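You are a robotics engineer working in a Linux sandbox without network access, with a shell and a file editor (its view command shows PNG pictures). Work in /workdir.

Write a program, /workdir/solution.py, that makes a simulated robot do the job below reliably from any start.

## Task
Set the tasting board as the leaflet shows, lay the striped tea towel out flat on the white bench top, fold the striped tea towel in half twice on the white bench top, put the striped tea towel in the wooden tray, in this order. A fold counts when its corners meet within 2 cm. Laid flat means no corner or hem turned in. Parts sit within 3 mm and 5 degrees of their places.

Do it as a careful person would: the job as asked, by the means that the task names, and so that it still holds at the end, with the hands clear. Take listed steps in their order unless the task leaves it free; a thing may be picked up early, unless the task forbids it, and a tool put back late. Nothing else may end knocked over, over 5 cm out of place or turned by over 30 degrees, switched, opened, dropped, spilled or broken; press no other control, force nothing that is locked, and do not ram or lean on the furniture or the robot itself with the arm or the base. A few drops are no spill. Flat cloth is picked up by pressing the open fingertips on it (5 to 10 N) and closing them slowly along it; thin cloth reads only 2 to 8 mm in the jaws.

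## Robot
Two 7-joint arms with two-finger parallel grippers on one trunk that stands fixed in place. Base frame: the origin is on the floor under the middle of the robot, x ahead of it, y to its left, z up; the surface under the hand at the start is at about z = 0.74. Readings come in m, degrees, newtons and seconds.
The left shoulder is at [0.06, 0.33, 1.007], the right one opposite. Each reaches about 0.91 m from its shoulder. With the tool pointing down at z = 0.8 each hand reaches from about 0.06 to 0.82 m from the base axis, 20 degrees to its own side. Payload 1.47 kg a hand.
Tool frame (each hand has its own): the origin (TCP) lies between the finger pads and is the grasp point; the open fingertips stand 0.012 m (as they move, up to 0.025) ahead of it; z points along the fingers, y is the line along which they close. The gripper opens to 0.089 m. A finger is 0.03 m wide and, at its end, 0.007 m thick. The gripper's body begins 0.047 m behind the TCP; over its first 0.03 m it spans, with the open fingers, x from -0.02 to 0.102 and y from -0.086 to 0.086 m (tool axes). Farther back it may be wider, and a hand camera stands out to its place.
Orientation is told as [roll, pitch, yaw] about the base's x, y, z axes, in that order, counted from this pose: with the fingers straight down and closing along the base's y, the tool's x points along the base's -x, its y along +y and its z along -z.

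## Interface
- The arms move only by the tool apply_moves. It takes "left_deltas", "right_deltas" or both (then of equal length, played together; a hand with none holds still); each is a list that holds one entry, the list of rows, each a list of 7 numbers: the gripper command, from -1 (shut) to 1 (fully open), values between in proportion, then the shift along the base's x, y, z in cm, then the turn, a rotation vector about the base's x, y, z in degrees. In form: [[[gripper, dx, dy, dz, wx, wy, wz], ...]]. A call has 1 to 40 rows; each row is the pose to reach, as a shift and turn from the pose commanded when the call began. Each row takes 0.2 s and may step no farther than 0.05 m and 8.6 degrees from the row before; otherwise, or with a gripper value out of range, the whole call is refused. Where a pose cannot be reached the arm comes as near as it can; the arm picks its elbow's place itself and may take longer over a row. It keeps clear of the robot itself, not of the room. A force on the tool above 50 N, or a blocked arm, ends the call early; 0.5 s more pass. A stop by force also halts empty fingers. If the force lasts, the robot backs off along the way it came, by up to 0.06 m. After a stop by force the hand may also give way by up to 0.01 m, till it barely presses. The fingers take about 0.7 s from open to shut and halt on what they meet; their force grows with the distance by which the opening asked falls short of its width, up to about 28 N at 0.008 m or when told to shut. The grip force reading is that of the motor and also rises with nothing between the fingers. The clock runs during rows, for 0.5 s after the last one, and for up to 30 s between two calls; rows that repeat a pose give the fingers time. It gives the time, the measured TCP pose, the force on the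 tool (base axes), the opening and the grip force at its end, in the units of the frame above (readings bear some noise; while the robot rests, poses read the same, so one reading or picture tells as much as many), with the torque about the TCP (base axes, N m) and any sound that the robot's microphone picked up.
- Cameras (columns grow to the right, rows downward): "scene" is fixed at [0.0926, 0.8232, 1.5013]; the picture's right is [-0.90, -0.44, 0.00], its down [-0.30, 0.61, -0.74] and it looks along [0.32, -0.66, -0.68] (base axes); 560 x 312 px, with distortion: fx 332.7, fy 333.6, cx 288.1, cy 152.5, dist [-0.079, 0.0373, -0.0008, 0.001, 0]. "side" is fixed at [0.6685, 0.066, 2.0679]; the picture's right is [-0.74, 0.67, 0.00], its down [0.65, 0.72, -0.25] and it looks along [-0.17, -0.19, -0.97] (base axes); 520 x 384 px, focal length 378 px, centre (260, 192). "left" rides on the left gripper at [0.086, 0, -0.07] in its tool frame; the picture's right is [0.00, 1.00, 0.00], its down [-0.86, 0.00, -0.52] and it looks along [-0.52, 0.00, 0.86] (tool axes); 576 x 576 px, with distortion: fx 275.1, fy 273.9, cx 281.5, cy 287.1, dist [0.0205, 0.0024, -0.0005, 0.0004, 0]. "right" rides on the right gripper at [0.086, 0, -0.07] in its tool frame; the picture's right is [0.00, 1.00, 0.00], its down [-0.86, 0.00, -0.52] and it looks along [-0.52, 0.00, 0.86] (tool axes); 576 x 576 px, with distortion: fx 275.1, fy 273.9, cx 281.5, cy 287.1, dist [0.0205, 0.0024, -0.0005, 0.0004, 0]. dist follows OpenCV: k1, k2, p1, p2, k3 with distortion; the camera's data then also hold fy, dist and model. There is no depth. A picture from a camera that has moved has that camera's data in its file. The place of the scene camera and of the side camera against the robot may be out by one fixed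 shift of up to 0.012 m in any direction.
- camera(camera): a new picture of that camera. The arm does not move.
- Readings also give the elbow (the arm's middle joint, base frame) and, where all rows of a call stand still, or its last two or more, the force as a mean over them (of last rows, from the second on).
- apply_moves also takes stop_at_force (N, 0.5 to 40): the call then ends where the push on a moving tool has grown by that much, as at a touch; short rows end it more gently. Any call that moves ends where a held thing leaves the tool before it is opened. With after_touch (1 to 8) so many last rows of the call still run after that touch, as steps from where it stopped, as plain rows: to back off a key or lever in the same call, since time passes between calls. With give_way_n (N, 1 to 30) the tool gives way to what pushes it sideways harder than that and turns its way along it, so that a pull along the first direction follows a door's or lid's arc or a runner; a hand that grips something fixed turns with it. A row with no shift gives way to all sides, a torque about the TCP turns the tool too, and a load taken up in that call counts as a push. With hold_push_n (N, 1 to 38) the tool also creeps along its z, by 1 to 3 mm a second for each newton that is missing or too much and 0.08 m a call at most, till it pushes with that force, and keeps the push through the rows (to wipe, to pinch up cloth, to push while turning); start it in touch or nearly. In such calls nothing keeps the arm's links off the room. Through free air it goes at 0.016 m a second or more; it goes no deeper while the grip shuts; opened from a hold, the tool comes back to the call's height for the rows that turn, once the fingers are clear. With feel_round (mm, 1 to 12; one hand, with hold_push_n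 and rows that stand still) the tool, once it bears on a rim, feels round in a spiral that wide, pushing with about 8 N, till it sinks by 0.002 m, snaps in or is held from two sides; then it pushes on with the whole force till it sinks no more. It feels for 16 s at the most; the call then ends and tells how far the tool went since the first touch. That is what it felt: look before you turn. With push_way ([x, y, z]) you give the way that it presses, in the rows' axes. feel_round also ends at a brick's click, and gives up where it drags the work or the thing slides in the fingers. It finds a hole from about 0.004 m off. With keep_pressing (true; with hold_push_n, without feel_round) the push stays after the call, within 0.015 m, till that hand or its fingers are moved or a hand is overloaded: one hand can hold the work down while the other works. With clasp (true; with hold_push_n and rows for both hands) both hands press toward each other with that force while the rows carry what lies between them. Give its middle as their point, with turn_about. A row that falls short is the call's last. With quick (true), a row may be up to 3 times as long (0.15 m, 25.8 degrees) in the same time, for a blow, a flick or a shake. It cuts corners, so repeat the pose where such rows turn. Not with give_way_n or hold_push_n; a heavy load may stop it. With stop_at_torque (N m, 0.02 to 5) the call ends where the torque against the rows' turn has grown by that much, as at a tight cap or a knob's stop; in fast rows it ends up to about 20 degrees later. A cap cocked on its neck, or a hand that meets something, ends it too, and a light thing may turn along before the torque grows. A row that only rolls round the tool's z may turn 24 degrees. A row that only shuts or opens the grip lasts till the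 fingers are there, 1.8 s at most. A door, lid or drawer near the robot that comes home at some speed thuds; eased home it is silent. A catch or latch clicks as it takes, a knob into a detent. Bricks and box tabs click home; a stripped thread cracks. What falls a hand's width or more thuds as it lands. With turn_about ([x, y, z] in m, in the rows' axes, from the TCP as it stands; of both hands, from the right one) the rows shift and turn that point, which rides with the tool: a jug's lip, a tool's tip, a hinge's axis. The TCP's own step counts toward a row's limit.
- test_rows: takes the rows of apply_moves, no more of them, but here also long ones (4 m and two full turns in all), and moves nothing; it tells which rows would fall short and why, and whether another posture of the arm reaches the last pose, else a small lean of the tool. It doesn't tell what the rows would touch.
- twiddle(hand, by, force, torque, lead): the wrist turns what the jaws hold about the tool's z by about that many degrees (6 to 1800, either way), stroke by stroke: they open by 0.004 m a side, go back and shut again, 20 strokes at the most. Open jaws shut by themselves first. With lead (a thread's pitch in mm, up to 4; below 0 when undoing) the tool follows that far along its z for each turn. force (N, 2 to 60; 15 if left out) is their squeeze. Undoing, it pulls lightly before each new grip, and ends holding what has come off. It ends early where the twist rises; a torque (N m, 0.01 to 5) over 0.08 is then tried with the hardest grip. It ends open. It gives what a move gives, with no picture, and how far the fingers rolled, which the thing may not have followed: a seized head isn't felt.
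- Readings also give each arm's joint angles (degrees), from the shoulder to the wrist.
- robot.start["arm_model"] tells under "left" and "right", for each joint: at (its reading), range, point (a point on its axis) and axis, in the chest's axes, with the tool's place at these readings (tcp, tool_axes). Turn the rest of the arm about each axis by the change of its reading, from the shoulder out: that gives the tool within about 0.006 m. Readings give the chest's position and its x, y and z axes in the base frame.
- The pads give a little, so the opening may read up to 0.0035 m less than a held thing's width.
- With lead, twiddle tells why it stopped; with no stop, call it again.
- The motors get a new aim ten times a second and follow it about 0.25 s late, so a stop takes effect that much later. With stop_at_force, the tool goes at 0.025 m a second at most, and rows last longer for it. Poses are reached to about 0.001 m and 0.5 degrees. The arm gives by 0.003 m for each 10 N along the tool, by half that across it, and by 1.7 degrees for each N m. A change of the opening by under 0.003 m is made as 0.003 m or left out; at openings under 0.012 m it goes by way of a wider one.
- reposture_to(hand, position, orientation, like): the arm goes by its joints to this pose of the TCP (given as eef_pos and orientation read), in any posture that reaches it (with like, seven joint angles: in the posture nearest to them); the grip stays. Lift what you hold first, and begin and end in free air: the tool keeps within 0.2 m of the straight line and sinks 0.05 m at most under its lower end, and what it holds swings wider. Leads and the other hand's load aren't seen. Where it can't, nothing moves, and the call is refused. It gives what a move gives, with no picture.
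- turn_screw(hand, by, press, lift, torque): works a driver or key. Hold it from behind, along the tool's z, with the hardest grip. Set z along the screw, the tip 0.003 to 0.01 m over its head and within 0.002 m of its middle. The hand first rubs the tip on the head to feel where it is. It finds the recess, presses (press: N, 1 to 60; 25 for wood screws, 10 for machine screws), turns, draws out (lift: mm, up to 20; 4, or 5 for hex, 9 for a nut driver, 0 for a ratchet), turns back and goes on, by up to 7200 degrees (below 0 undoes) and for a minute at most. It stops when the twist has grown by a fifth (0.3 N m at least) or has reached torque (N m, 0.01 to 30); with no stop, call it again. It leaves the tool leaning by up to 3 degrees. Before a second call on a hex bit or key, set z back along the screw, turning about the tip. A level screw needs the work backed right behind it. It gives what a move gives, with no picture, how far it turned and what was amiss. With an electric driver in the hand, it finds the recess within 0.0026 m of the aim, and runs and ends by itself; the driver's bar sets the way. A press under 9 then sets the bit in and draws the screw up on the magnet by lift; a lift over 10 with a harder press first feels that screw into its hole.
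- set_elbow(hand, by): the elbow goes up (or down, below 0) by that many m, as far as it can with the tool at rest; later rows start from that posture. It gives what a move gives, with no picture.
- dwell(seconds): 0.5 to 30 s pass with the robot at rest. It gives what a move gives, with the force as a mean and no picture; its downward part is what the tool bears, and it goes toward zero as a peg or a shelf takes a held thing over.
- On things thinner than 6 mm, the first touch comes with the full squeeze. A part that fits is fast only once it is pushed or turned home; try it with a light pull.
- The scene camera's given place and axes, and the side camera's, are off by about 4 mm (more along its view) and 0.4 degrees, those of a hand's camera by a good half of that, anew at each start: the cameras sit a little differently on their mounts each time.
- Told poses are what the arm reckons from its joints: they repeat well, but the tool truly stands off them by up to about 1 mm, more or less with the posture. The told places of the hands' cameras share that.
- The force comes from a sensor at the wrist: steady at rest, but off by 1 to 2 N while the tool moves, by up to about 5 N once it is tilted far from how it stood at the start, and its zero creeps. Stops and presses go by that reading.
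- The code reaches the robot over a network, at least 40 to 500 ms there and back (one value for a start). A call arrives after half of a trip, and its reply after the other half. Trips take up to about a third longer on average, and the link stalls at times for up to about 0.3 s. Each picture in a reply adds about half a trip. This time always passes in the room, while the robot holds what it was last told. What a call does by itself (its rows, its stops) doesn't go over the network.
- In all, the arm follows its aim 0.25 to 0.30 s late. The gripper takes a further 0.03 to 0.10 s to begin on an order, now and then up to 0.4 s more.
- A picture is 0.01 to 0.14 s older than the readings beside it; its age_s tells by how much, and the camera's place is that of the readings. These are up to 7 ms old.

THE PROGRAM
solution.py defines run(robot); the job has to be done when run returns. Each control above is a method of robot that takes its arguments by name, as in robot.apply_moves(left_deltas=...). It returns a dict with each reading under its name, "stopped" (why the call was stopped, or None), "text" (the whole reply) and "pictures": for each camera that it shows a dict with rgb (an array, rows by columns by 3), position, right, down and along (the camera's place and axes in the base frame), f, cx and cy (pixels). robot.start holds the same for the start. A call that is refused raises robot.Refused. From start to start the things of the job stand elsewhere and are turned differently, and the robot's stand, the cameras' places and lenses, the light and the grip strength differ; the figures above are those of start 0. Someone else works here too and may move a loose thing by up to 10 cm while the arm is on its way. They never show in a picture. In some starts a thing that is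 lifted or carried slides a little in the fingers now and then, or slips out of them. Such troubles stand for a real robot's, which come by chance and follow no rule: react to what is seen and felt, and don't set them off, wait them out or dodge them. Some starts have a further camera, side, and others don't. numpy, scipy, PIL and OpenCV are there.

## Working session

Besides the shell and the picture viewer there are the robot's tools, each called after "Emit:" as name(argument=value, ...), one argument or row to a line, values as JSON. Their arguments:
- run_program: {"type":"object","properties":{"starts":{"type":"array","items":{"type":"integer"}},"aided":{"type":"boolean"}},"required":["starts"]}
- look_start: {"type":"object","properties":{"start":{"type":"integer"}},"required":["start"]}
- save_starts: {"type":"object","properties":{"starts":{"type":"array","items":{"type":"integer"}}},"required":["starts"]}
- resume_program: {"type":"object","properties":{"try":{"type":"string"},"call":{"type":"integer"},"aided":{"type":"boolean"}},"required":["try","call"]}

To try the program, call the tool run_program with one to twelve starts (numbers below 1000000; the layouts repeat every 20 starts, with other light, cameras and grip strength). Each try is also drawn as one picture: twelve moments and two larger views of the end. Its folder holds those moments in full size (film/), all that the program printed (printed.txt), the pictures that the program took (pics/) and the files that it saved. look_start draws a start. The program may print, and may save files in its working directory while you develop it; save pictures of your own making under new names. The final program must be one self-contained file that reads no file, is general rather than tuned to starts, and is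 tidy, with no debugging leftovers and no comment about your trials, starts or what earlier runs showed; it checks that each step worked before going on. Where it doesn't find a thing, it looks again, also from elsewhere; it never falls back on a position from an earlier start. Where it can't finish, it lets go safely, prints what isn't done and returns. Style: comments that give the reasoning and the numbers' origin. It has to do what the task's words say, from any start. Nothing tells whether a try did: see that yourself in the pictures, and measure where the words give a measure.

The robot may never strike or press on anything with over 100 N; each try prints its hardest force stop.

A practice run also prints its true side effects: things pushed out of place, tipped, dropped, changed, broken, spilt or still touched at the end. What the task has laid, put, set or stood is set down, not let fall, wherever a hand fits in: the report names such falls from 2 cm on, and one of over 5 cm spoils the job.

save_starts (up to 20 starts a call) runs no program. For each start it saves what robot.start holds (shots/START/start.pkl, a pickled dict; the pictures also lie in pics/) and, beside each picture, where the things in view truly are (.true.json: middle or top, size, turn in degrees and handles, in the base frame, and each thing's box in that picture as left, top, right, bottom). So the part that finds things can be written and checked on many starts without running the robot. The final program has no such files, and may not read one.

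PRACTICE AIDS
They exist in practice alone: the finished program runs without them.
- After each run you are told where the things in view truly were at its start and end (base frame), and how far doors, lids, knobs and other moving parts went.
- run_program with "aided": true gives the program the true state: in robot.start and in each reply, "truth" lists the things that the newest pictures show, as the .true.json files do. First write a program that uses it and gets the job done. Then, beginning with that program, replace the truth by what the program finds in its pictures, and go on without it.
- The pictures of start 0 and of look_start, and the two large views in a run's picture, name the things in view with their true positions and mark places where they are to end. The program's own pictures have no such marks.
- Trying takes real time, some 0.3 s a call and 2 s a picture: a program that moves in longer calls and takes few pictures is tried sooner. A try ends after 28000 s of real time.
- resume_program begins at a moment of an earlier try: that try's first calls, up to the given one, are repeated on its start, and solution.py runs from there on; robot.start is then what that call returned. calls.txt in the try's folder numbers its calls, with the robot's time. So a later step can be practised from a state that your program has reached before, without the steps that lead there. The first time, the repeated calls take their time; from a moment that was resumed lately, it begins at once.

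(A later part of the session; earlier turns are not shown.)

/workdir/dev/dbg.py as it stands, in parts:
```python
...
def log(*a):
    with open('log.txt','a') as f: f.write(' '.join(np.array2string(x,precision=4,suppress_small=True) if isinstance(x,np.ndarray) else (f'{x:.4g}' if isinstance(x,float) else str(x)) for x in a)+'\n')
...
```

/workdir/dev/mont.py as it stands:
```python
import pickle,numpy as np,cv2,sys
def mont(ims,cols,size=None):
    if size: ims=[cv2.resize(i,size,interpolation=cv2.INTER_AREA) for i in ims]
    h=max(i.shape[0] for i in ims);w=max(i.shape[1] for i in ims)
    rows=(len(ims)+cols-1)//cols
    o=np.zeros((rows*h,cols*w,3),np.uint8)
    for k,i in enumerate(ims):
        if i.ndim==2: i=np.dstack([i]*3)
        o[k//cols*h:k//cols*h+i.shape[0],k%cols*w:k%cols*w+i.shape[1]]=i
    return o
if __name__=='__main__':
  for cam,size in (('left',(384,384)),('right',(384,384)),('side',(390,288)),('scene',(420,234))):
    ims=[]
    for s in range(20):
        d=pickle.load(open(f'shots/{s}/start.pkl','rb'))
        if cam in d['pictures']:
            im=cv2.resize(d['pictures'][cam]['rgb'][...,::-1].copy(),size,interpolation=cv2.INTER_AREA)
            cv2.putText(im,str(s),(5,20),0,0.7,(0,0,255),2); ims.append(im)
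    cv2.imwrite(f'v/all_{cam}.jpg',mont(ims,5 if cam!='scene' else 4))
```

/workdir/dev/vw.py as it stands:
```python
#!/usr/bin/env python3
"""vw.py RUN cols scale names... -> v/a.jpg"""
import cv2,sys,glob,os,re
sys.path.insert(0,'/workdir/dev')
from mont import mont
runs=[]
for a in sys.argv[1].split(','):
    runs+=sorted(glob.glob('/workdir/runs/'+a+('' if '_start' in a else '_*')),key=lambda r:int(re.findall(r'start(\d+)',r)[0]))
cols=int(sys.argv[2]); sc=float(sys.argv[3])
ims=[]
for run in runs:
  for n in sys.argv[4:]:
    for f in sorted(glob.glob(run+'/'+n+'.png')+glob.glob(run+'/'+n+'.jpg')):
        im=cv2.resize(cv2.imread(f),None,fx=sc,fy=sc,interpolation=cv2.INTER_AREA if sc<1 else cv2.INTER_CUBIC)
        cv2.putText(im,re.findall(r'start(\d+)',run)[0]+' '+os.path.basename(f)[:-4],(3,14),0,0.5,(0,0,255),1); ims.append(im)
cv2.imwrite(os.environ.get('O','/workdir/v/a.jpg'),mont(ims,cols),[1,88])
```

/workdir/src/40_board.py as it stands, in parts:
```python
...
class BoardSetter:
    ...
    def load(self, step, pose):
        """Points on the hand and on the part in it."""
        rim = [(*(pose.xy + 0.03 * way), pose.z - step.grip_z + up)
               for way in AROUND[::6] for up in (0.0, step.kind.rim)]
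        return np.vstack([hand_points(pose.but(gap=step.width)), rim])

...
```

```bash
cd /workdir; cat > dev/tl.sh <<'E'
#!/bin/bash
# towel-stage digest
for r in /workdir/runs/$1*; do echo "--- $(basename $r)"; python3 - "$r/log.txt" <<'P'
import sys,re
t=open(sys.argv[1]).read()
t=t[t.find('TOWEL'):] if 'TOWEL' in t else t[-600:]
t=re.sub(r'\n \[',' [',t); t=re.sub(r'\[ +','[',t); t=re.sub(r' +\]',']',t)
out=''
if 'Traceback' in t:
    k=t.find('Traceback'); tb=t[k:].strip().split('\n'); t=t[:k]+'\nLOOK!! '+' | '.join(x.strip() for x in tb[-4:] if '~~' not in x and '^^' not in x)
for l in t.split('\n'):
    if l.startswith('  #'):
        if re.search('passed its limit|out of reach|blocked|fall short',l): out+='\n     !!'+re.sub(r'J\[.*?\]|stops so far.*? N|\(the readings.*','',l)[:250]+'\n    '
    elif l and not l.startswith('        T') and l!='faults None': out+=('\n' if l.startswith('LOOK') else ' ')+re.sub(' +',' ',l.strip())[:260]
print(out.strip())
P
done
E
chmod +x dev/tl.sh; dev/tl.sh 025; python3 dev/vw.py 025 9 0.3 'o*'
```

```text
--- 025_start1
TOWEL call 88 near 0.2234 lane [0.4209 -0.226] right -0.406
LOOK 1 call 93 open 0.24 top 0.788 d[94 113 135 97 208 64] z[1 1 1 12] area 0.02552 drag [0.5571 -0.1418] True is c2@27 pinched 0.0036
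LOOK 2 call 104 open 0.34 top 0.775 d[133 135 274 268 403 144] z[11 1 1 1] area 0.0347 pair [0.2459 0.09] [0.4759 -0.262] 0.3909 0.7597 True is c2@26 c0@3 pinched 0.0081 0.0025 span 0.4233 sound False
LOOK 3 call 120 open 0.53 top 0.778 d[279 161 330 361 419 181] z[1 11 3 1] area 0.05793 pair [0.2419 0.055] [0.1959 -0.376] 0.3719 0.632 False is c2@23 c0@9 drag [0.2452 0.0353] True is c2@6 pinched 0.0045
LOOK 4 call 131 open 0.31 top 0.794 d[124 95 251 270 364 162] z[5 1 17 10] area 0.03006 drag [0.5673 -0.3566] True is c2@4 pinched 0.0129
LOOK 5 call 142 open 0.45 top 0.776 d[156 145 340 201 318 195] z[1 1 18 4] area 0.04822 drag [0.2591 0.0962] True is c2@11 pinched 0.0081
LOOK 6 call 153 open 0.33 top 0.792 d[68 113 281 231 338 171] z[7 1 29 9] area 0.0317 drag [0.5848 -0.3683] True is c2@11 pinched 0.0129
LOOK 7 call 164 open 0.45 top 0.782 d[160 119 296 259 324 188] z[6 1 40 4] area 0.05144 drag [0.4654 -0.1356] True is c0@26 pinched 0.0028
LOOK 8 call 175 open 0.42 top 0.775 d[177 154 267 324 436 189] z[13 13 4 13] area 0.0431 pair [0.2489 0.096] [0.4709 -0.294] 0.6136 0.5445 True is c0@22 c2@4 pinched 0.0039 0.0031 span 0.4715 sound False
LOOK 9 call 191 open 0.5 top 0.778 d[199 194 336 351 461 172] z[16 1 34 14] area 0.05176 pair [0.2189 0.043] [0.2309 -0.418] 0.3882 0.3937 False is c0@28 c2@28 pair [0.2379 0.031] [0.2309 -0.418] 0.3608 0.3937 False is c0@6 c2@28 drag [0.2433 -0.4023] True is c2@30 pinched 0.0316
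LOOK!! File "solution.py", line 1287, in spread_out | raise Failed("the towel does not lie flat") | <run_path>.Failed: the towel does not lie flat
--- 025_start2
TOWEL call 84 near 0.273 lane [0.4705 -0.1255] right -0.3055
LOOK 1 call 89 open 0.24 top 0.806 d[97 121 153 100 209 104] z[1 1 1 1] area 0.0258 drag [0.5074 0.0204] True is c3@13 pinched 0.0027
LOOK 2 call 100 open 0.53 top 0.787 d[188 243 174 212 66 400] z[2 7 1 14] area 0.05886 pair [0.4085 0.0645] [0.6455 -0.2875] 0.7971 0.6377 True is c1@6 c3@35 pinched 0.0027 0.0105 span 0.4864 sound False
LOOK 3 call 116 open 0.53 top 0.78 d[272 274 363 352 121 441] z[10 16 1 25] area 0.06009 pair [0.2795 0.1735] [0.4885 -0.0095] 0.3374 0.9529 True is c1@11 c0@3 pinched 0.0024 0.0027 span 0.2705 sound False
LOOK 4 call 132 open 0.98 top 0.758 d[280 297 385 386 481 482] z[14 12 1 1] area 0.1082 faults [0.0016 0.0078 0.0119 0.0075 0.013] pinched 0.0027 0.0003 SLIPPED 0.0027 0
LOOK 5 call 146 open 0.81 top 0.772 d[284 141 339 391 293 480] z[11 12 10 1] area 0.09008 pair [0.6705 0.0255] [0.2705 -0.2385] 0.5549 0.9037 True is c1@9 c3@10 pinched 0.0021 0.0009 SLIPPED 0.0021 0.0003
LOOK 6 call 160 open 0.7 top 0.769 d[190 143 130 391 291 267] z[10 9 10 1] area 0.07664 drag [0.2891 -0.2298] True is c3@29 pinched 0.0027
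LOOK 7 call 171 open 0.45 top 0.77 d[131 232 192 352 135 424] z[7 12 2 1] area 0.04768 pair [0.3155 0.1815] [0.6175 -0.1345] 0.4915 0.8089 True is c3@18 c1@2 pinched 0.0033 0.0024 span 0.4787 sound False
     !!  #180 430.5s/534 apply  l n13 [0.2981, 0.1637, 0.7722] [0.2, -0.2, 89.7] F[0.4, -1.8, 0.1] g0.0033/2.7  r n13 [0.3082, -0.3146, 0.791] [-1.9, -0.5, 89.7] F[-1.8, 1.6, 6.5] g0.0024/27.9   stopped in row 13 (right hand): the force on the tool passed i
    
LOOK 8 call 187 open 0.36 top 0.784 d[173 190 327 294 157 427] z[1 44 1 1] area 0.03815 pair [0.3125 0.1025] [0.2985 -0.3385] 0.3686 0.3533 False is c3@23 c1@24 pair [0.3125 0.1025] [0.3305 -0.3245] 0.3686 0.2262 False is c3@23 c1@14 drag [0.4182 -0.0216] True is c2@18 pinched 0.0024
     !!  #192 459.0s/587 apply  r n15 [0.3613, 0.0966, 1.1321] [-0.3, 1.5, -139.0] F[-0.9, 0.1, 0.1] g0.0024/28.1  right hand out of reach, approached as far as the arm can: row 10 (row 10: joint 1 at its end (1 is at the shoulder); short by 0.015 m and 0.0
    
LOOK 9 call 198 open 0.39 top 0.775 d[79 270 337 49 303 74] z[1 14 1 2] area 0.04157 drag [0.6092 -0.2503] True is c2@31 pinched 0.0048
     !!  #204 494.9s/679 apply  r n20 [0.3498, 0.1254, 0.8142] [-0.2, -0.2, -171.4] F[0.2, -0.1, 0.3] g0.0024/28.1  right hand out of reach, approached as far as the arm can: row 18 (row 18: joint 1 at its end (1 is at the shoulder); short by 0.01 m and 0.0
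    
LOOK!! File "solution.py", line 1287, in spread_out | raise Failed("the towel does not lie flat") | <run_path>.Failed: the towel does not lie flat
--- 025_start3
TOWEL call 103 near 0.2707 lane [0.4682 -0.2228] right -0.4028
LOOK 1 call 108 open 0.23 top 0.795 d[76 124 167 93 202 106] z[1 1 1 4] area 0.02284 drag [0.5594 -0.016] True is c3@37 pinched 0.0067
LOOK 2 call 119 open 0.37 top 0.779 d[10 158 247 289 240 290] z[3 1 6 13] area 0.03974 pair [0.3992 -0.2078] [0.5942 -0.3838] 0.8118 0.398 True is c1@129 c3@28 pinched 0.0049 0.0075 span 0.2873 sound False
LOOK 3 call 135 open 0.47 top 0.779 d[45 159 359 301 348 331] z[1 1 1 21] area 0.05286 drag [0.6674 -0.0871] True is c0@62 pinched 0.0099
LOOK 4 call 146 open 0.39 top 0.771 d[29 46 285 349 313 321] z[1 1 1 8] area 0.04295 drag [0.3217 0.0585] True is c0@29 pinched 0.0067
LOOK 5 call 157 open 0.39 top 0.78 d[34 77 263 219 294 187] z[30 8 1 1] area 0.04031 drag [0.3976 -0.1274] True is c2@25 pinched 0 SLIPPED 0
LOOK 6 call 170 open 0.39 top 0.776 d[42 79 260 222 299 183] z[31 6 3 1] area 0.04087 drag [0.3931 -0.1165] True is c2@21 pinched 0.0113
LOOK 7 call 181 open 0.39 top 0.77 d[157 264 340 204 459 152] z[1 1 27 13] area 0.04088 pair [0.3172 -0.0458] [0.6332 -0.3768] 0.7057 0.4156 True is c0@9 c2@4 pinched 0.0075 0.0032 span 0.4647 sound False
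     !!  #190 409.9s/562 apply  l n13 [0.3129, 0.0595, 0.7895] [0.0, 0.0, 90.0] F[-1.2, -2.2, 0.0] g0.0023/23.8  r n13 [0.3098, -0.4051, 0.7899] [0.0, 0.1, 90.1] F[0.2, 2.1, 0.5] g0.0029/7.1   stopped in row 13 (right hand): the force on the tool passed its
    
LOOK 8 call 197 open 0.57 top 0.767 d[280 240 326 365 464 112] z[1 14 8 9] area 0.06127 pair [0.4822 -0.2188] [0.2742 -0.3798] 0.9333 0.7916 True is c3@2 c2@23 pinched 0.0032 0.0035 span 0.2418 sound False
LOOK 9 call 213 open 0.98 top 0.758 d[292 252 366 381 448 475] z[1 1 1 1] area 0.1066 faults [0.0045 0.0257 0.0141 0.009 0.0145] pinched 0.0023 0.0029 span 0.2558 sound True
LOOK!! File "solution.py", line 1287, in spread_out | raise Failed("the towel does not lie flat") | <run_path>.Failed: the towel does not lie flat
--- 025_start9
TOWEL call 89 near 0.3707 lane [0.5682 -0.1745] right -0.3545
LOOK 1 call 94 open 0.22 top 0.793 d[80 125 144 107 183 134] z[1 1 1 1] area 0.02163 drag [0.712 -0.0847] True is c2@5 pinched 0.0056
LOOK 2 call 105 open 0.36 top 0.772 d[49 116 284 225 334 177] z[5 10 1 3] area 0.03737 drag [0.4516 0.1153] True is c2@28 pinched 0.004
LOOK 3 call 116 open 0.31 top 0.783 d[77 216 271 140 341 98] z[1 13 2 7] area 0.03124 drag [0.5202 -0.0855] True is c0@34 pinched 0.002
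LOOK 4 call 127 open 0.52 top 0.769 d[241 185 211 390 452 199] z[13 6 2 1] area 0.05377 pair [0.3852 -0.0585] [0.7732 -0.2935] 0.5822 0.8745 True is c2@13 c0@3 pinched 0.0044 0.0028 span 0.4796 sound False
     !!  #136 276.3s/346 apply  l n13 [0.3982, 0.1156, 0.7758] [0.1, 0.3, 90.3] F[0.2, -0.8, -0.3] g0.0032/6.1  r n13 [0.4119, -0.3629, 0.7911] [-1.7, -0.2, 90.3] F[-0.3, 2.1, 4.1] g0.0024/7.8   stopped in row 13 (right hand): the force on the tool passed i
    
LOOK 5 call 143 open 0.52 top 0.772 d[252 227 350 373 476 154] z[32 6 7 1] area 0.05286 pair [0.5752 -0.1875] [0.3922 -0.3605] 0.919 0.5271 False is c1@1 c0@7 pair [0.3912 0.1045] [0.3922 -0.3605] 0.3476 0.5271 True is c2@6 c0@7 pinched 0.0024 0.0036 span 0.4574 sound False
LOOK 6 call 159 open 0.57 top 0.797 d[225 267 361 347 481 137] z[57 6 6 1] area 0.05942 pair [0.3672 0.0915] [0.3922 -0.3915] 0.6531 0.4216 False is c2@3 c0@26 pair [0.3572 0.0695] [0.3922 -0.3915] 0.3259 0.4216 False is c2@27 c0@26 drag [0.3718 0.072] True is c2@22 pinched 0.002
LOOK 7 call 170 open 0.4 top 0.781 d[222 160 246 318 466 115] z[1 1 1 7] area 0.04003 pair [0.4252 -0.0375] [0.7302 -0.3595] 0.6451 0.4008 True is c0@20 c2@20 pinched 0.0032 0.0032 span 0.4591 sound False
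LOOK 8 call 186 open 0.48 top 0.773 d[224 252 360 356 492 147] z[9 7 33 21] area 0.04778 pair [0.3752 0.1235] [0.3962 -0.3505] 0.2766 0.6392 True is c0@10 c2@20 pinched 0.0028 0.0032 span 0.4633 sound False
     !!  #195 447.7s/691 apply  l n13 [0.4094, 0.1077, 0.7898] [-0.2, 0.1, -90.2] F[-0.1, -1.8, -0.1] g0.0028/27.9  r n13 [0.4103, -0.3553, 0.7896] [0.2, 0.2, 90.2] F[-0.4, 1.4, 1.7] g0.0032/27.6   stopped in row 13 (right hand): the force on the tool passe
    
LOOK 9 call 202 open 0.46 top 0.764 d[229 237 351 353 499 140] z[11 7 5 21] area 0.04647 pair [0.3772 0.1045] [0.3762 -0.3665] 0.3835 0.3516 False is c0@24 c2@6 pair [0.3772 0.1045] [0.3932 -0.3505] 0.3835 0.2954 True is c0@24 c2@27 pinched 0.0036 0.0044 span 0.4467 sound False
LOOK!! File "solution.py", line 1287, in spread_out | raise Failed("the towel does not lie flat") | <run_path>.Failed: the towel does not lie flat
```

View /workdir/v/a.jpg

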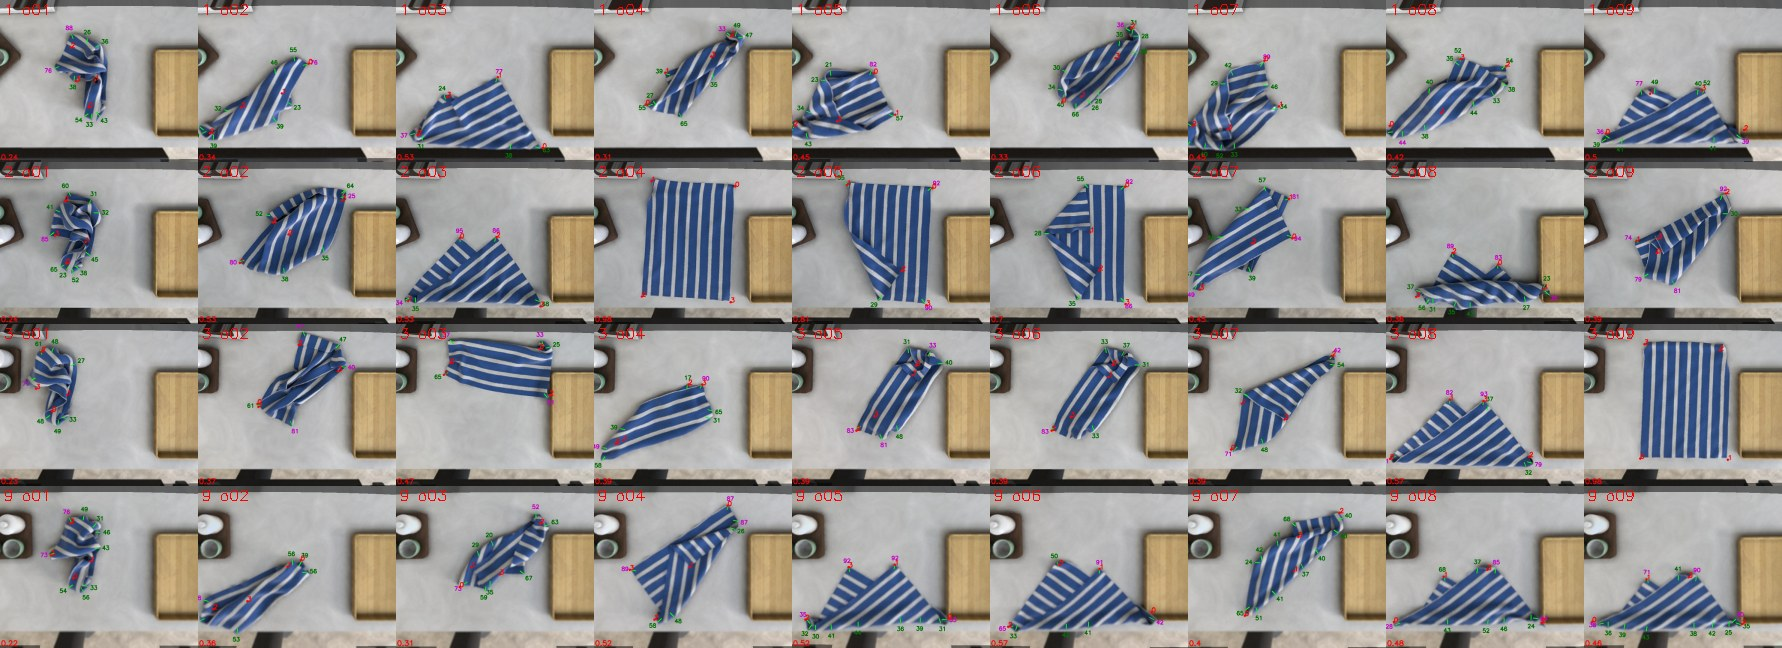

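```bash
cd /workdir; cat dev/kin.py; python3 - <<'E'
import pickle,numpy as np
s=pickle.load(open('shots/0/start.pkl','rb'))
m=s['arm_model']['left']
print({k:v for k,v in m.items() if k!='joints'} if isinstance(m,dict) else '')
for j in (m['joints'] if 'joints' in m else m): print(j)
E
grep -h "out of reach" runs/025*/log.txt | cut -c1-420
```

```text
import pickle,numpy as np
from scipy.spatial.transform import Rotation as Rot
from scipy.optimize import least_squares
M=pickle.load(open('/workdir/shots/0/start.pkl','rb'))['arm_model']
DOWN=np.diag([-1.,1,-1])
def rodr(a,t):
    K=np.array([[0,-a[2],a[1]],[a[2],0,-a[0]],[-a[1],a[0],0]]); return np.eye(3)+np.sin(t)*K+(1-np.cos(t))*K@K
def fk(h,q):
    m=M[h]; R=np.eye(3); t=np.array([0,0,1.007]); P=[];A=[]
    for a,p,q0,qi in zip(m['axis'],m['point'],m['at'],q):
        a=np.array(a)/np.linalg.norm(a); p=np.array(p)
        P.append(R@p+t); A.append(R@a)
        Ri=rodr(a,np.radians(qi-q0)); t=t+R@(p-Ri@p); R=R@Ri
    return R@np.array(m['tcp'])+t, R@np.array(m['tool_axes']).T, np.array(P), np.array(A)
def ik(h,p,rot,q0,it=60):
    Rt=rot.as_matrix()@DOWN; lo,hi=np.array(M[h]['range']).T; q=np.array(q0,float)
    for _ in range(it):
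        x,R,P,A=fk(h,q); e=np.r_[p-x,0.3*Rot.from_matrix(Rt@R.T).as_rotvec()]
        if np.linalg.norm(e)<3e-4: return q,0
        J=np.r_[np.cross(A,x-P).T,0.3*A.T]
        for _ in range(2):
            dq=np.degrees(J.T@np.linalg.solve(J@J.T+1e-4*np.eye(6),e))
            bad=((q<=lo+1)&(dq<0))|((q>=hi-1)&(dq>0)); J[:,bad]=0
            if not bad.any(): break
        dq*=min(1,15/np.abs(dq).max()); q=np.clip(q+dq,lo+1,hi-1)
    return q,np.linalg.norm(e)
def rpy(r=0,p=0,y=0): return Rot.from_euler('xyz',[r,p,y],degrees=True)
if __name__=='__main__':
    print(fk('right',[93.7, -20.3, -67.9, 116.7, -10.0, 87.3, -148.4])[0], fk('left',[-4.0, -13.8, 13.5, 177.0, 6.2, -13.1, -176.5])[0])
    for z,pitch in ((0.765,0),(0.765,20),(0.765,-20),(0.9,0),(1.05,0),(1.05,-30),(1.15,0),(1.15,-30)):
        print('z',z,'pitch',pitch,end=': ')
        ok=[]
        for r in np.arange(0.1,0.95,0.02):
            q,e=ik('left',np.array([0.06+r,0.33,z]),rpy(0,pitch,0)*rpy(0,0,120),[0,0,0,110,0,70,-60])
            if e==0: ok.append(r)
        print(round(min(ok),2),round(max(ok),2))
    for y in (0,90,180,270): print(y,ik('left',np.array([0.5,0.33,0.8]),rpy(0,0,y),[0,0,0,110,0,70,-170+y])[0].round(),ik('right',np.array([0.5,-0.33,0.8]),rpy(0,0,-y),[0,0,0,110,0,70,-170+y])[0].round())
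{'at': [42.02, -14.16, -3.99, 115.76, -1.03, 78.36, -141.63], 'range': [[-175.0, 175.0], [-116.0, 118.0], [-175.0, 175.0], [-3.0, 181.0], [-175.0, 175.0], [-95.0, 178.0], [-175.0, 175.0]], 'point': [[0.06, 0.33, 0.0], [0.06, 0.33, 0.0], [0.0068, 0.378, 0.2841], [0.0469, 0.3467, 0.2969], [0.3231, 0.1299, 0.3037], [0.3231, 0.1299, 0.3037], [0.3827, 0.0828, 0.2067]], 'axis': [[0.0, 0.0, -1.0], [0.6694, 0.7429, 0.0], [0.1817, -0.1637, -0.9696], [0.6177, 0.7862, -0.017], [-0.7681, 0.6078, 0.2017], [0.6206, 0.7841, 0.0005], [-0.0004, -0.0004, 1.0]], 'slides': [False, False, False, False, False, False, False], 'tcp': [0.3828, 0.0828, 0.0569], 'tool_axes': [[-1.0, -0.0002, -0.0004], [-0.0002, 1.0, 0.0004], [0.0004, 0.0004, -1.0]]}
at
range
point
axis
slides
tcp
tool_axes
  #192 459.0s/587 apply  r n15 [0.3613, 0.0966, 1.1321] [-0.3, 1.5, -139.0] F[-0.9, 0.1, 0.1] g0.0024/28.1 J[175, -32, -91, 76, -33, 98, 35] right hand out of reach, approached as far as the arm can: row 10 (row 10: joint 1 at its end (1 is at the shoulder); short by 0.015 m and 0.0 degrees) stops so far: 1, the hardest at 52 N 
  #204 494.9s/679 apply  r n20 [0.3498, 0.1254, 0.8142] [-0.2, -0.2, -171.4] F[0.2, -0.1, 0.3] g0.0024/28.1 J[175, -77, -90, 105, -78, 86, 91] right hand out of reach, approached as far as the arm can: row 18 (row 18: joint 1 at its end (1 is at the shoulder); short by 0.01 m and 0.0 degrees) stops so far: 1, the hardest at 52 N 
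```

```bash
cd /workdir; python3 - <<'E'
import re,glob,numpy as np
R={'l':[],'r':[]}
for f in glob.glob('runs/02[2-5]*/log.txt')+glob.glob('runs/01[0-7]*/log.txt'):
    for m in re.finditer(r' ([lr]) n\d+ \[([^\]]*)\] \[([^\]]*)\] F\[[^\]]*\] g\S+ J\[([^\]]*)\]',open(f).read()):
        R[m[1]].append([float(x) for x in (m[2]+','+m[4]).split(',')])
for h,s in (('l',1),('r',-1)):
    a=np.array(R[h]); d=a[:,:2]-[0.06,0.33*s]; ang=-s*np.degrees(np.arctan2(d[:,1],d[:,0])); r=np.hypot(*d.T)
    print(h,len(a))
    for lo in range(-40,80,10):
        k=(ang>=lo)&(ang<lo+10)
        if k.any(): print(' inward',lo,'n',k.sum(),'J1',a[k,3].min(),np.median(a[k,3]),a[k,3].max(),'J3',a[k,5].min(),np.median(a[k,5]),a[k,5].max(),'J2',a[k,4].min(),a[k,4].max(),'r',r[k].min().round(2),r[k].max().round(2))
E
sed -n '/#187 /,$p' runs/025_start2/log.txt | grep '^  #' | cut -c1-150 | head -8
```

```text
l 1495
 inward -40 n 22 J1 -43.0 -5.0 108.0 J3 -153.0 -27.5 3.0 J2 -58.0 33.0 r 0.35 0.35
 inward -20 n 30 J1 16.0 35.0 93.0 J3 -104.0 -51.0 -30.0 J2 -63.0 56.0 r 0.25 0.53
 inward -10 n 122 J1 -43.0 35.0 133.0 J3 -136.0 -42.5 32.0 J2 -58.0 58.0 r 0.17 0.64
 inward 0 n 116 J1 -26.0 48.0 126.0 J3 -113.0 -44.0 25.0 J2 -44.0 49.0 r 0.3 0.65
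 inward 10 n 307 J1 18.0 51.0 149.0 J3 -120.0 -38.0 -9.0 J2 -61.0 68.0 r 0.19 0.67
 inward 20 n 465 J1 -126.0 51.0 160.0 J3 -127.0 -33.0 115.0 J2 -56.0 69.0 r 0.22 0.78
 inward 30 n 205 J1 -111.0 35.0 118.0 J3 -90.0 0.0 111.0 J2 -46.0 62.0 r 0.23 0.76
 inward 40 n 123 J1 -28.0 24.0 167.0 J3 -125.0 26.0 72.0 J2 -60.0 61.0 r 0.29 0.68
 inward 50 n 94 J1 -74.0 60.0 168.0 J3 -122.0 0.0 118.0 J2 -75.0 74.0 r 0.27 0.68
 inward 60 n 6 J1 -57.0 -10.0 53.0 J3 7.0 74.5 115.0 J2 -44.0 2.0 r 0.36 0.48
r 564
 inward -30 n 17 J1 10.0 25.0 104.0 J3 -125.0 -47.0 -20.0 J2 -66.0 -29.0 r 0.2 0.53
 inward -20 n 46 J1 -9.0 45.0 128.0 J3 -144.0 -45.0 -7.0 J2 -62.0 39.0 r 0.17 0.56
 inward -10 n 111 J1 -5.0 27.0 133.0 J3 -135.0 -32.0 2.0 J2 -52.0 56.0 r 0.17 0.7
 inward 0 n 161 J1 13.0 74.0 167.0 J3 -138.0 -68.0 -16.0 J2 -74.0 65.0 r 0.24 0.74
 inward 10 n 85 J1 16.0 77.0 169.0 J3 -135.0 -55.0 -3.0 J2 -54.0 40.0 r 0.24 0.69
 inward 20 n 56 J1 28.0 55.0 175.0 J3 -114.0 -33.0 -11.0 J2 -65.0 64.0 r 0.18 0.7
 inward 30 n 20 J1 36.0 47.5 70.0 J3 -39.0 -14.0 -3.0 J2 -6.0 38.0 r 0.39 0.59
 inward 40 n 11 J1 51.0 67.0 163.0 J3 -122.0 -26.0 -6.0 J2 -38.0 40.0 r 0.47 0.59
 inward 50 n 26 J1 42.0 58.5 175.0 J3 -91.0 -6.0 9.0 J2 -77.0 36.0 r 0.43 0.57
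 inward 60 n 31 J1 54.0 70.0 86.0 J3 -27.0 -8.0 7.0 J2 -3.0 34.0 r 0.41 0.56
  #187 camera right
  #188 447.4s/558 apply  r n8 [0.4207, -0.0211, 0.869] [-0.5, -0.1, -139.3] F[-0.2, 0.2, 0.6] g0.0501/0.1 J[150, -27, -105, 122, -32, 54, 23] stops so
  #189 449.5s/560 apply  r n7 [0.4212, -0.0213, 0.7772] [-0.4, -0.1, -139.3] F[-0.3, -0.1, 0.5] g0.0501/0.0 J[162, -36, -120, 124, -45, 45, 31] stops 
  #190 454.4s/571 apply {'hold_push_n': 7} r n12 [0.4219, -0.0203, 0.7658] [-0.4, 0.1, -139.4] F[-1.1, -0.3, 7.2] g0.0024/28.0 J[163, -38, -122, 124, 
  #191 456.3s/577 apply  r n6 [0.4217, -0.0216, 0.803] [-0.3, 0.1, -139.5] F[-0.22, -0.32, 0.15] g0.0024/28.3 J[158, -34, -115, 124, -42, 47, 29] stop
  #192 459.0s/587 apply  r n15 [0.3613, 0.0966, 1.1321] [-0.3, 1.5, -139.0] F[-0.9, 0.1, 0.1] g0.0024/28.1 J[175, -32, -91, 76, -33, 98, 35] right han
  #193 463.3s/601 apply  r n18 [0.6233, -0.2565, 0.7847] [-0.2, 0.1, -139.5] F[-0.3, 0.2, 0.3] g0.0024/28.2 J[134, -61, -110, 99, -62, 67, 2] stops so
  #194 464.8s/605 apply  r n2 [0.6233, -0.2565, 0.785] [-0.2, 0.1, -139.5] F[-0.18, -0.06, 0.4] g0.0453/0.1 J[134, -61, -110, 99, -62, 67, 2] stops so
```

```bash
cd /workdir; grep -h -B1 "hold_push" runs/025_start2/log.txt runs/025_start3/log.txt | grep -v '^--' | sed -e 's/J\[[^]]*\]//g; s/stops so far.*//; s/apply//; s/{.hold_push_n.: 7}/HP/' | cut -c1-260
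```

```text
  #91 168.5s/129   r n7 [0.507, 0.0205, 0.7782] [-0.1, -0.1, -142.1] F[-0.2, -0.1, 0.6] g0.0501/0.1  
  #92 173.4s/138  HP r n12 [0.5094, 0.0206, 0.7666] [0.1, 0.5, -141.9] F[0.5, -1.0, 6.2] g0.0027/27.9  
  #103 200.9s/172   l n10 [0.4117, 0.0449, 0.7787] [0.3, -0.1, 124.5] F[0.1, 0.2, -0.1] g0.0396/0.2  r n10 [0.6321, -0.2714, 0.7789] [0.3, -0.1, 124.6] F[-0.1, 0.0, 0.4] g0.0399/0.2  
  #104 209.6s/190  HP l n12 [0.4131, 0.0432, 0.7669] [-0.1, 0.3, 124.8] F[-1.3, -0.5, 6.9] g0.0027/5.0  r n12 [0.6344, -0.2718, 0.7672] [0.0, 0.1, 124.9] F[0.0, -0.1, 7.3] g0.0105/26.5  
  #119 249.4s/247   l n10 [0.2878, 0.1558, 0.7788] [0.1, -0.2, 137.5] F[0.2, 0.2, 0.1] g0.0405/0.0  r n10 [0.4683, -0.0109, 0.7785] [0.2, 0.2, 137.5] F[-0.2, 0.1, 0.5] g0.0399/0.0  
  #120 258.3s/262  HP l n12 [0.2892, 0.1543, 0.7706] [-0.1, 0.2, 137.3] F[0.1, -0.4, 6.8] g0.0024/27.5  r n12 [0.4695, -0.0103, 0.7667] [-0.2, 0.2, 137.3] F[-0.5, -0.5, 7.2] g0.0027/8.0  
  #135 297.6s/313   l n10 [0.3112, 0.0255, 0.7786] [0.2, -0.1, -93.1] F[0.2, 0.0, -0.4] g0.0399/0.2  r n10 [0.2976, -0.2294, 0.7789] [0.1, -0.1, 86.9] F[-0.1, -0.1, 0.5] g0.0396/0.0  
  #136 306.7s/328  HP l n12 [0.3126, 0.0243, 0.7665] [0.5, -0.2, -93.3] F[-0.8, 0.8, 6.9] g0.0027/9.9  r n12 [0.2985, -0.229, 0.7661] [-0.4, -0.2, 86.9] F[-0.2, 0.6, 7.5] g0.0003/0.1  
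  #149 337.0s/357   l n10 [0.6548, 0.0133, 0.7765] [-0.4, -6.8, 32.9] F[-0.1, 0.2, -0.1] g0.0399/0.0  r n10 [0.2857, -0.2274, 0.7758] [0.4, 0.0, -147.2] F[-0.2, 0.0, 0.5] g0.0405/0.1  
  #150 346.7s/374  HP l n12 [0.6586, 0.0125, 0.768] [-1.0, -6.6, 32.9] F[-0.9, -0.4, 6.6] g0.0021/5.4  r n12 [0.2869, -0.2267, 0.7662] [0.2, 0.5, -147.4] F[0.0, 0.6, 6.1] g0.0009/0.3  
  #162 372.1s/400   r n7 [0.2881, -0.2307, 0.7766] [0.1, -0.4, -156.0] F[-0.1, 0.0, 0.4] g0.0501/0.0  
  #163 377.1s/407  HP r n12 [0.2891, -0.2299, 0.7662] [-0.2, -0.2, -156.2] F[-0.1, 0.7, 5.4] g0.0027/28.3  
  #174 403.9s/456   l n10 [0.3327, 0.1708, 0.7784] [0.1, -0.5, 134.6] F[0.0, -0.1, -0.2] g0.0405/0.0  r n10 [0.6107, -0.1168, 0.7755] [0.3, -0.2, 134.5] F[0.0, -0.2, 0.3] g0.0399/0.0  
  #175 413.0s/478  HP l n12 [0.333, 0.1704, 0.7652] [-0.3, -0.1, 134.7] F[0.7, 1.4, 4.8] g0.0033/3.3  r n12 [0.6125, -0.116, 0.7664] [0.0, 0.0, 134.2] F[-0.3, 0.0, 7.4] g0.0024/28.1  
  #189 449.5s/560   r n7 [0.4212, -0.0213, 0.7772] [-0.4, -0.1, -139.3] F[-0.3, -0.1, 0.5] g0.0501/0.0  
  #190 454.4s/571  HP r n12 [0.4219, -0.0203, 0.7658] [-0.4, 0.1, -139.4] F[-1.1, -0.3, 7.2] g0.0024/28.0  
  #200 475.6s/617   r n7 [0.6098, -0.2508, 0.7776] [-0.4, 0.1, -171.9] F[-0.1, -0.3, 0.4] g0.0501/0.1  
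  #201 484.9s/644  HP r n12 [0.6115, -0.251, 0.7671] [-0.2, 0.3, -172.2] F[0.7, -1.2, 6.9] g0.0048/5.2  
  #110 192.6s/153   r n7 [0.559, -0.016, 0.7786] [0.1, 0.2, -178.1] F[0.3, 0.2, 0.5] g0.0499/0.1  
  #111 197.0s/165  HP r n12 [0.5614, -0.0125, 0.772] [-0.3, 0.8, -177.8] F[0.0, 2.2, 9.3] g0.0067/21.2  
  #122 223.5s/209   l n10 [0.4164, -0.1991, 0.778] [0.1, 0.0, 137.5] F[-0.8, -0.4, -0.1] g0.04/0.0  r n10 [0.5951, -0.3637, 0.7787] [-0.3, -0.3, 137.1] F[0.6, 0.4, 0.9] g0.0403/0.1  
  #123 232.5s/234  HP l n12 [0.4189, -0.2004, 0.7668] [-0.1, 0.2, 137.5] F[-0.4, -0.5, 6.4] g0.0049/6.7  r n12 [0.5972, -0.3636, 0.7753] [-0.6, 0.1, 137.3] F[0.4, 0.9, 7.4] g0.0075/14.9  
  #137 269.0s/304   r n7 [0.6668, -0.0867, 0.7799] [0.3, 6.9, -98.1] F[0.1, 0.0, 0.0] g0.0499/0.1  
  #138 273.2s/312  HP r n12 [0.6683, -0.0839, 0.7691] [0.4, 7.0, -98.1] F[-1.5, 0.0, 6.7] g0.0099/25.8  
  #148 296.3s/349   r n7 [0.3215, 0.0581, 0.7789] [-0.1, -0.1, -124.2] F[0.1, 0.1, 0.6] g0.0496/0.0  
  #149 301.1s/361  HP r n12 [0.3234, 0.0604, 0.7709] [0.1, 0.4, -123.9] F[-0.2, -0.9, 8.6] g0.0067/19.6  
  #159 322.2s/395   r n7 [0.3975, -0.1274, 0.7789] [0.0, -0.1, -149.2] F[0.2, -0.3, 0.8] g0.0499/0.1  
  #160 326.6s/404  HP r n12 [0.3991, -0.1264, 0.7662] [0.1, 0.1, -149.4] F[0.0, -1.4, 6.5] g0.0/21.3  
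  #172 353.6s/425   r n7 [0.3916, -0.1172, 0.7755] [0.1, -0.2, -147.0] F[0.2, 0.2, 0.2] g0.0496/0.0  
  #173 357.8s/434  HP r n12 [0.3937, -0.1168, 0.7667] [0.0, 0.2, -147.2] F[0.0, -1.2, 6.7] g0.0113/24.8  
  #184 385.2s/482   l n10 [0.3308, -0.0614, 0.7776] [0.2, -0.1, 133.7] F[-0.2, -0.3, 0.0] g0.0403/0.1  r n10 [0.6162, -0.3641, 0.775] [0.1, -0.1, 133.7] F[-0.1, -0.2, 0.0] g0.0403/0.0  
  #185 394.0s/511  HP l n12 [0.3323, -0.0628, 0.7662] [0.0, 0.5, 133.4] F[-0.2, 0.1, 7.2] g0.0075/3.7  r n12 [0.6184, -0.3639, 0.7667] [-0.5, -0.1, 133.8] F[0.5, -0.1, 5.9] g0.0032/7.6  
  #200 434.2s/588   l n10 [0.4617, -0.2173, 0.7791] [0.0, -0.1, -141.9] F[-0.3, -0.3, -0.1] g0.04/0.1  r n10 [0.2793, -0.3602, 0.7779] [0.0, 0.0, 38.0] F[-0.1, 0.2, 0.2] g0.04/0.2  
  #201 443.2s/614  HP l n12 [0.4625, -0.2178, 0.7658] [0.3, -0.1, -141.9] F[-1.3, 0.3, 6.9] g0.0032/10.9  r n12 [0.2806, -0.3608, 0.7674] [0.1, -0.2, 38.2] F[0.0, 1.4, 6.6] g0.0035/26.0  
  #216 480.9s/694   l n10 [0.3146, -0.0994, 0.7784] [-0.2, 0.3, -92.1] F[-0.1, -0.3, 0.3] g0.0403/0.0  r n10 [0.3046, -0.3528, 0.7784] [-0.1, 0.2, 88.3] F[0.4, 0.2, 0.7] g0.04/0.0  
  #217 490.5s/725  HP l n12 [0.3155, -0.1012, 0.7669] [0.0, 0.0, -92.0] F[0.3, -1.3, 7.0] g0.0023/25.6  r n12 [0.3063, -0.3531, 0.7665] [-0.2, 0.4, 88.3] F[-1.3, -1.0, 8.3] g0.0029/5.5  
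  #222 506.6s/775   l n21 [0.2892, -0.0956, 0.771] [0.2, -0.3, -90.0] F[0.5, -0.9, 3.6] g0.002/26.3  r n21 [0.2885, -0.3502, 0.7701] [-0.1, 0.1, 90.0] F[0.3, 0.2, 0.5] g0.0029/5.5  
  #223 509.1s/781  {'hold_push_n': 3} l n9 [0.2699, -0.0946, 0.7699] [0.0, -0.1, -90.0] F[-0.2, -0.3, 0.1] g0.0368/0.0  r n9 [0.2703, -0.3505, 0.7694] [-0.1, 0.1, 89.8] F[0.2, 0.3, 0.5] g0.0368/0.0  
```

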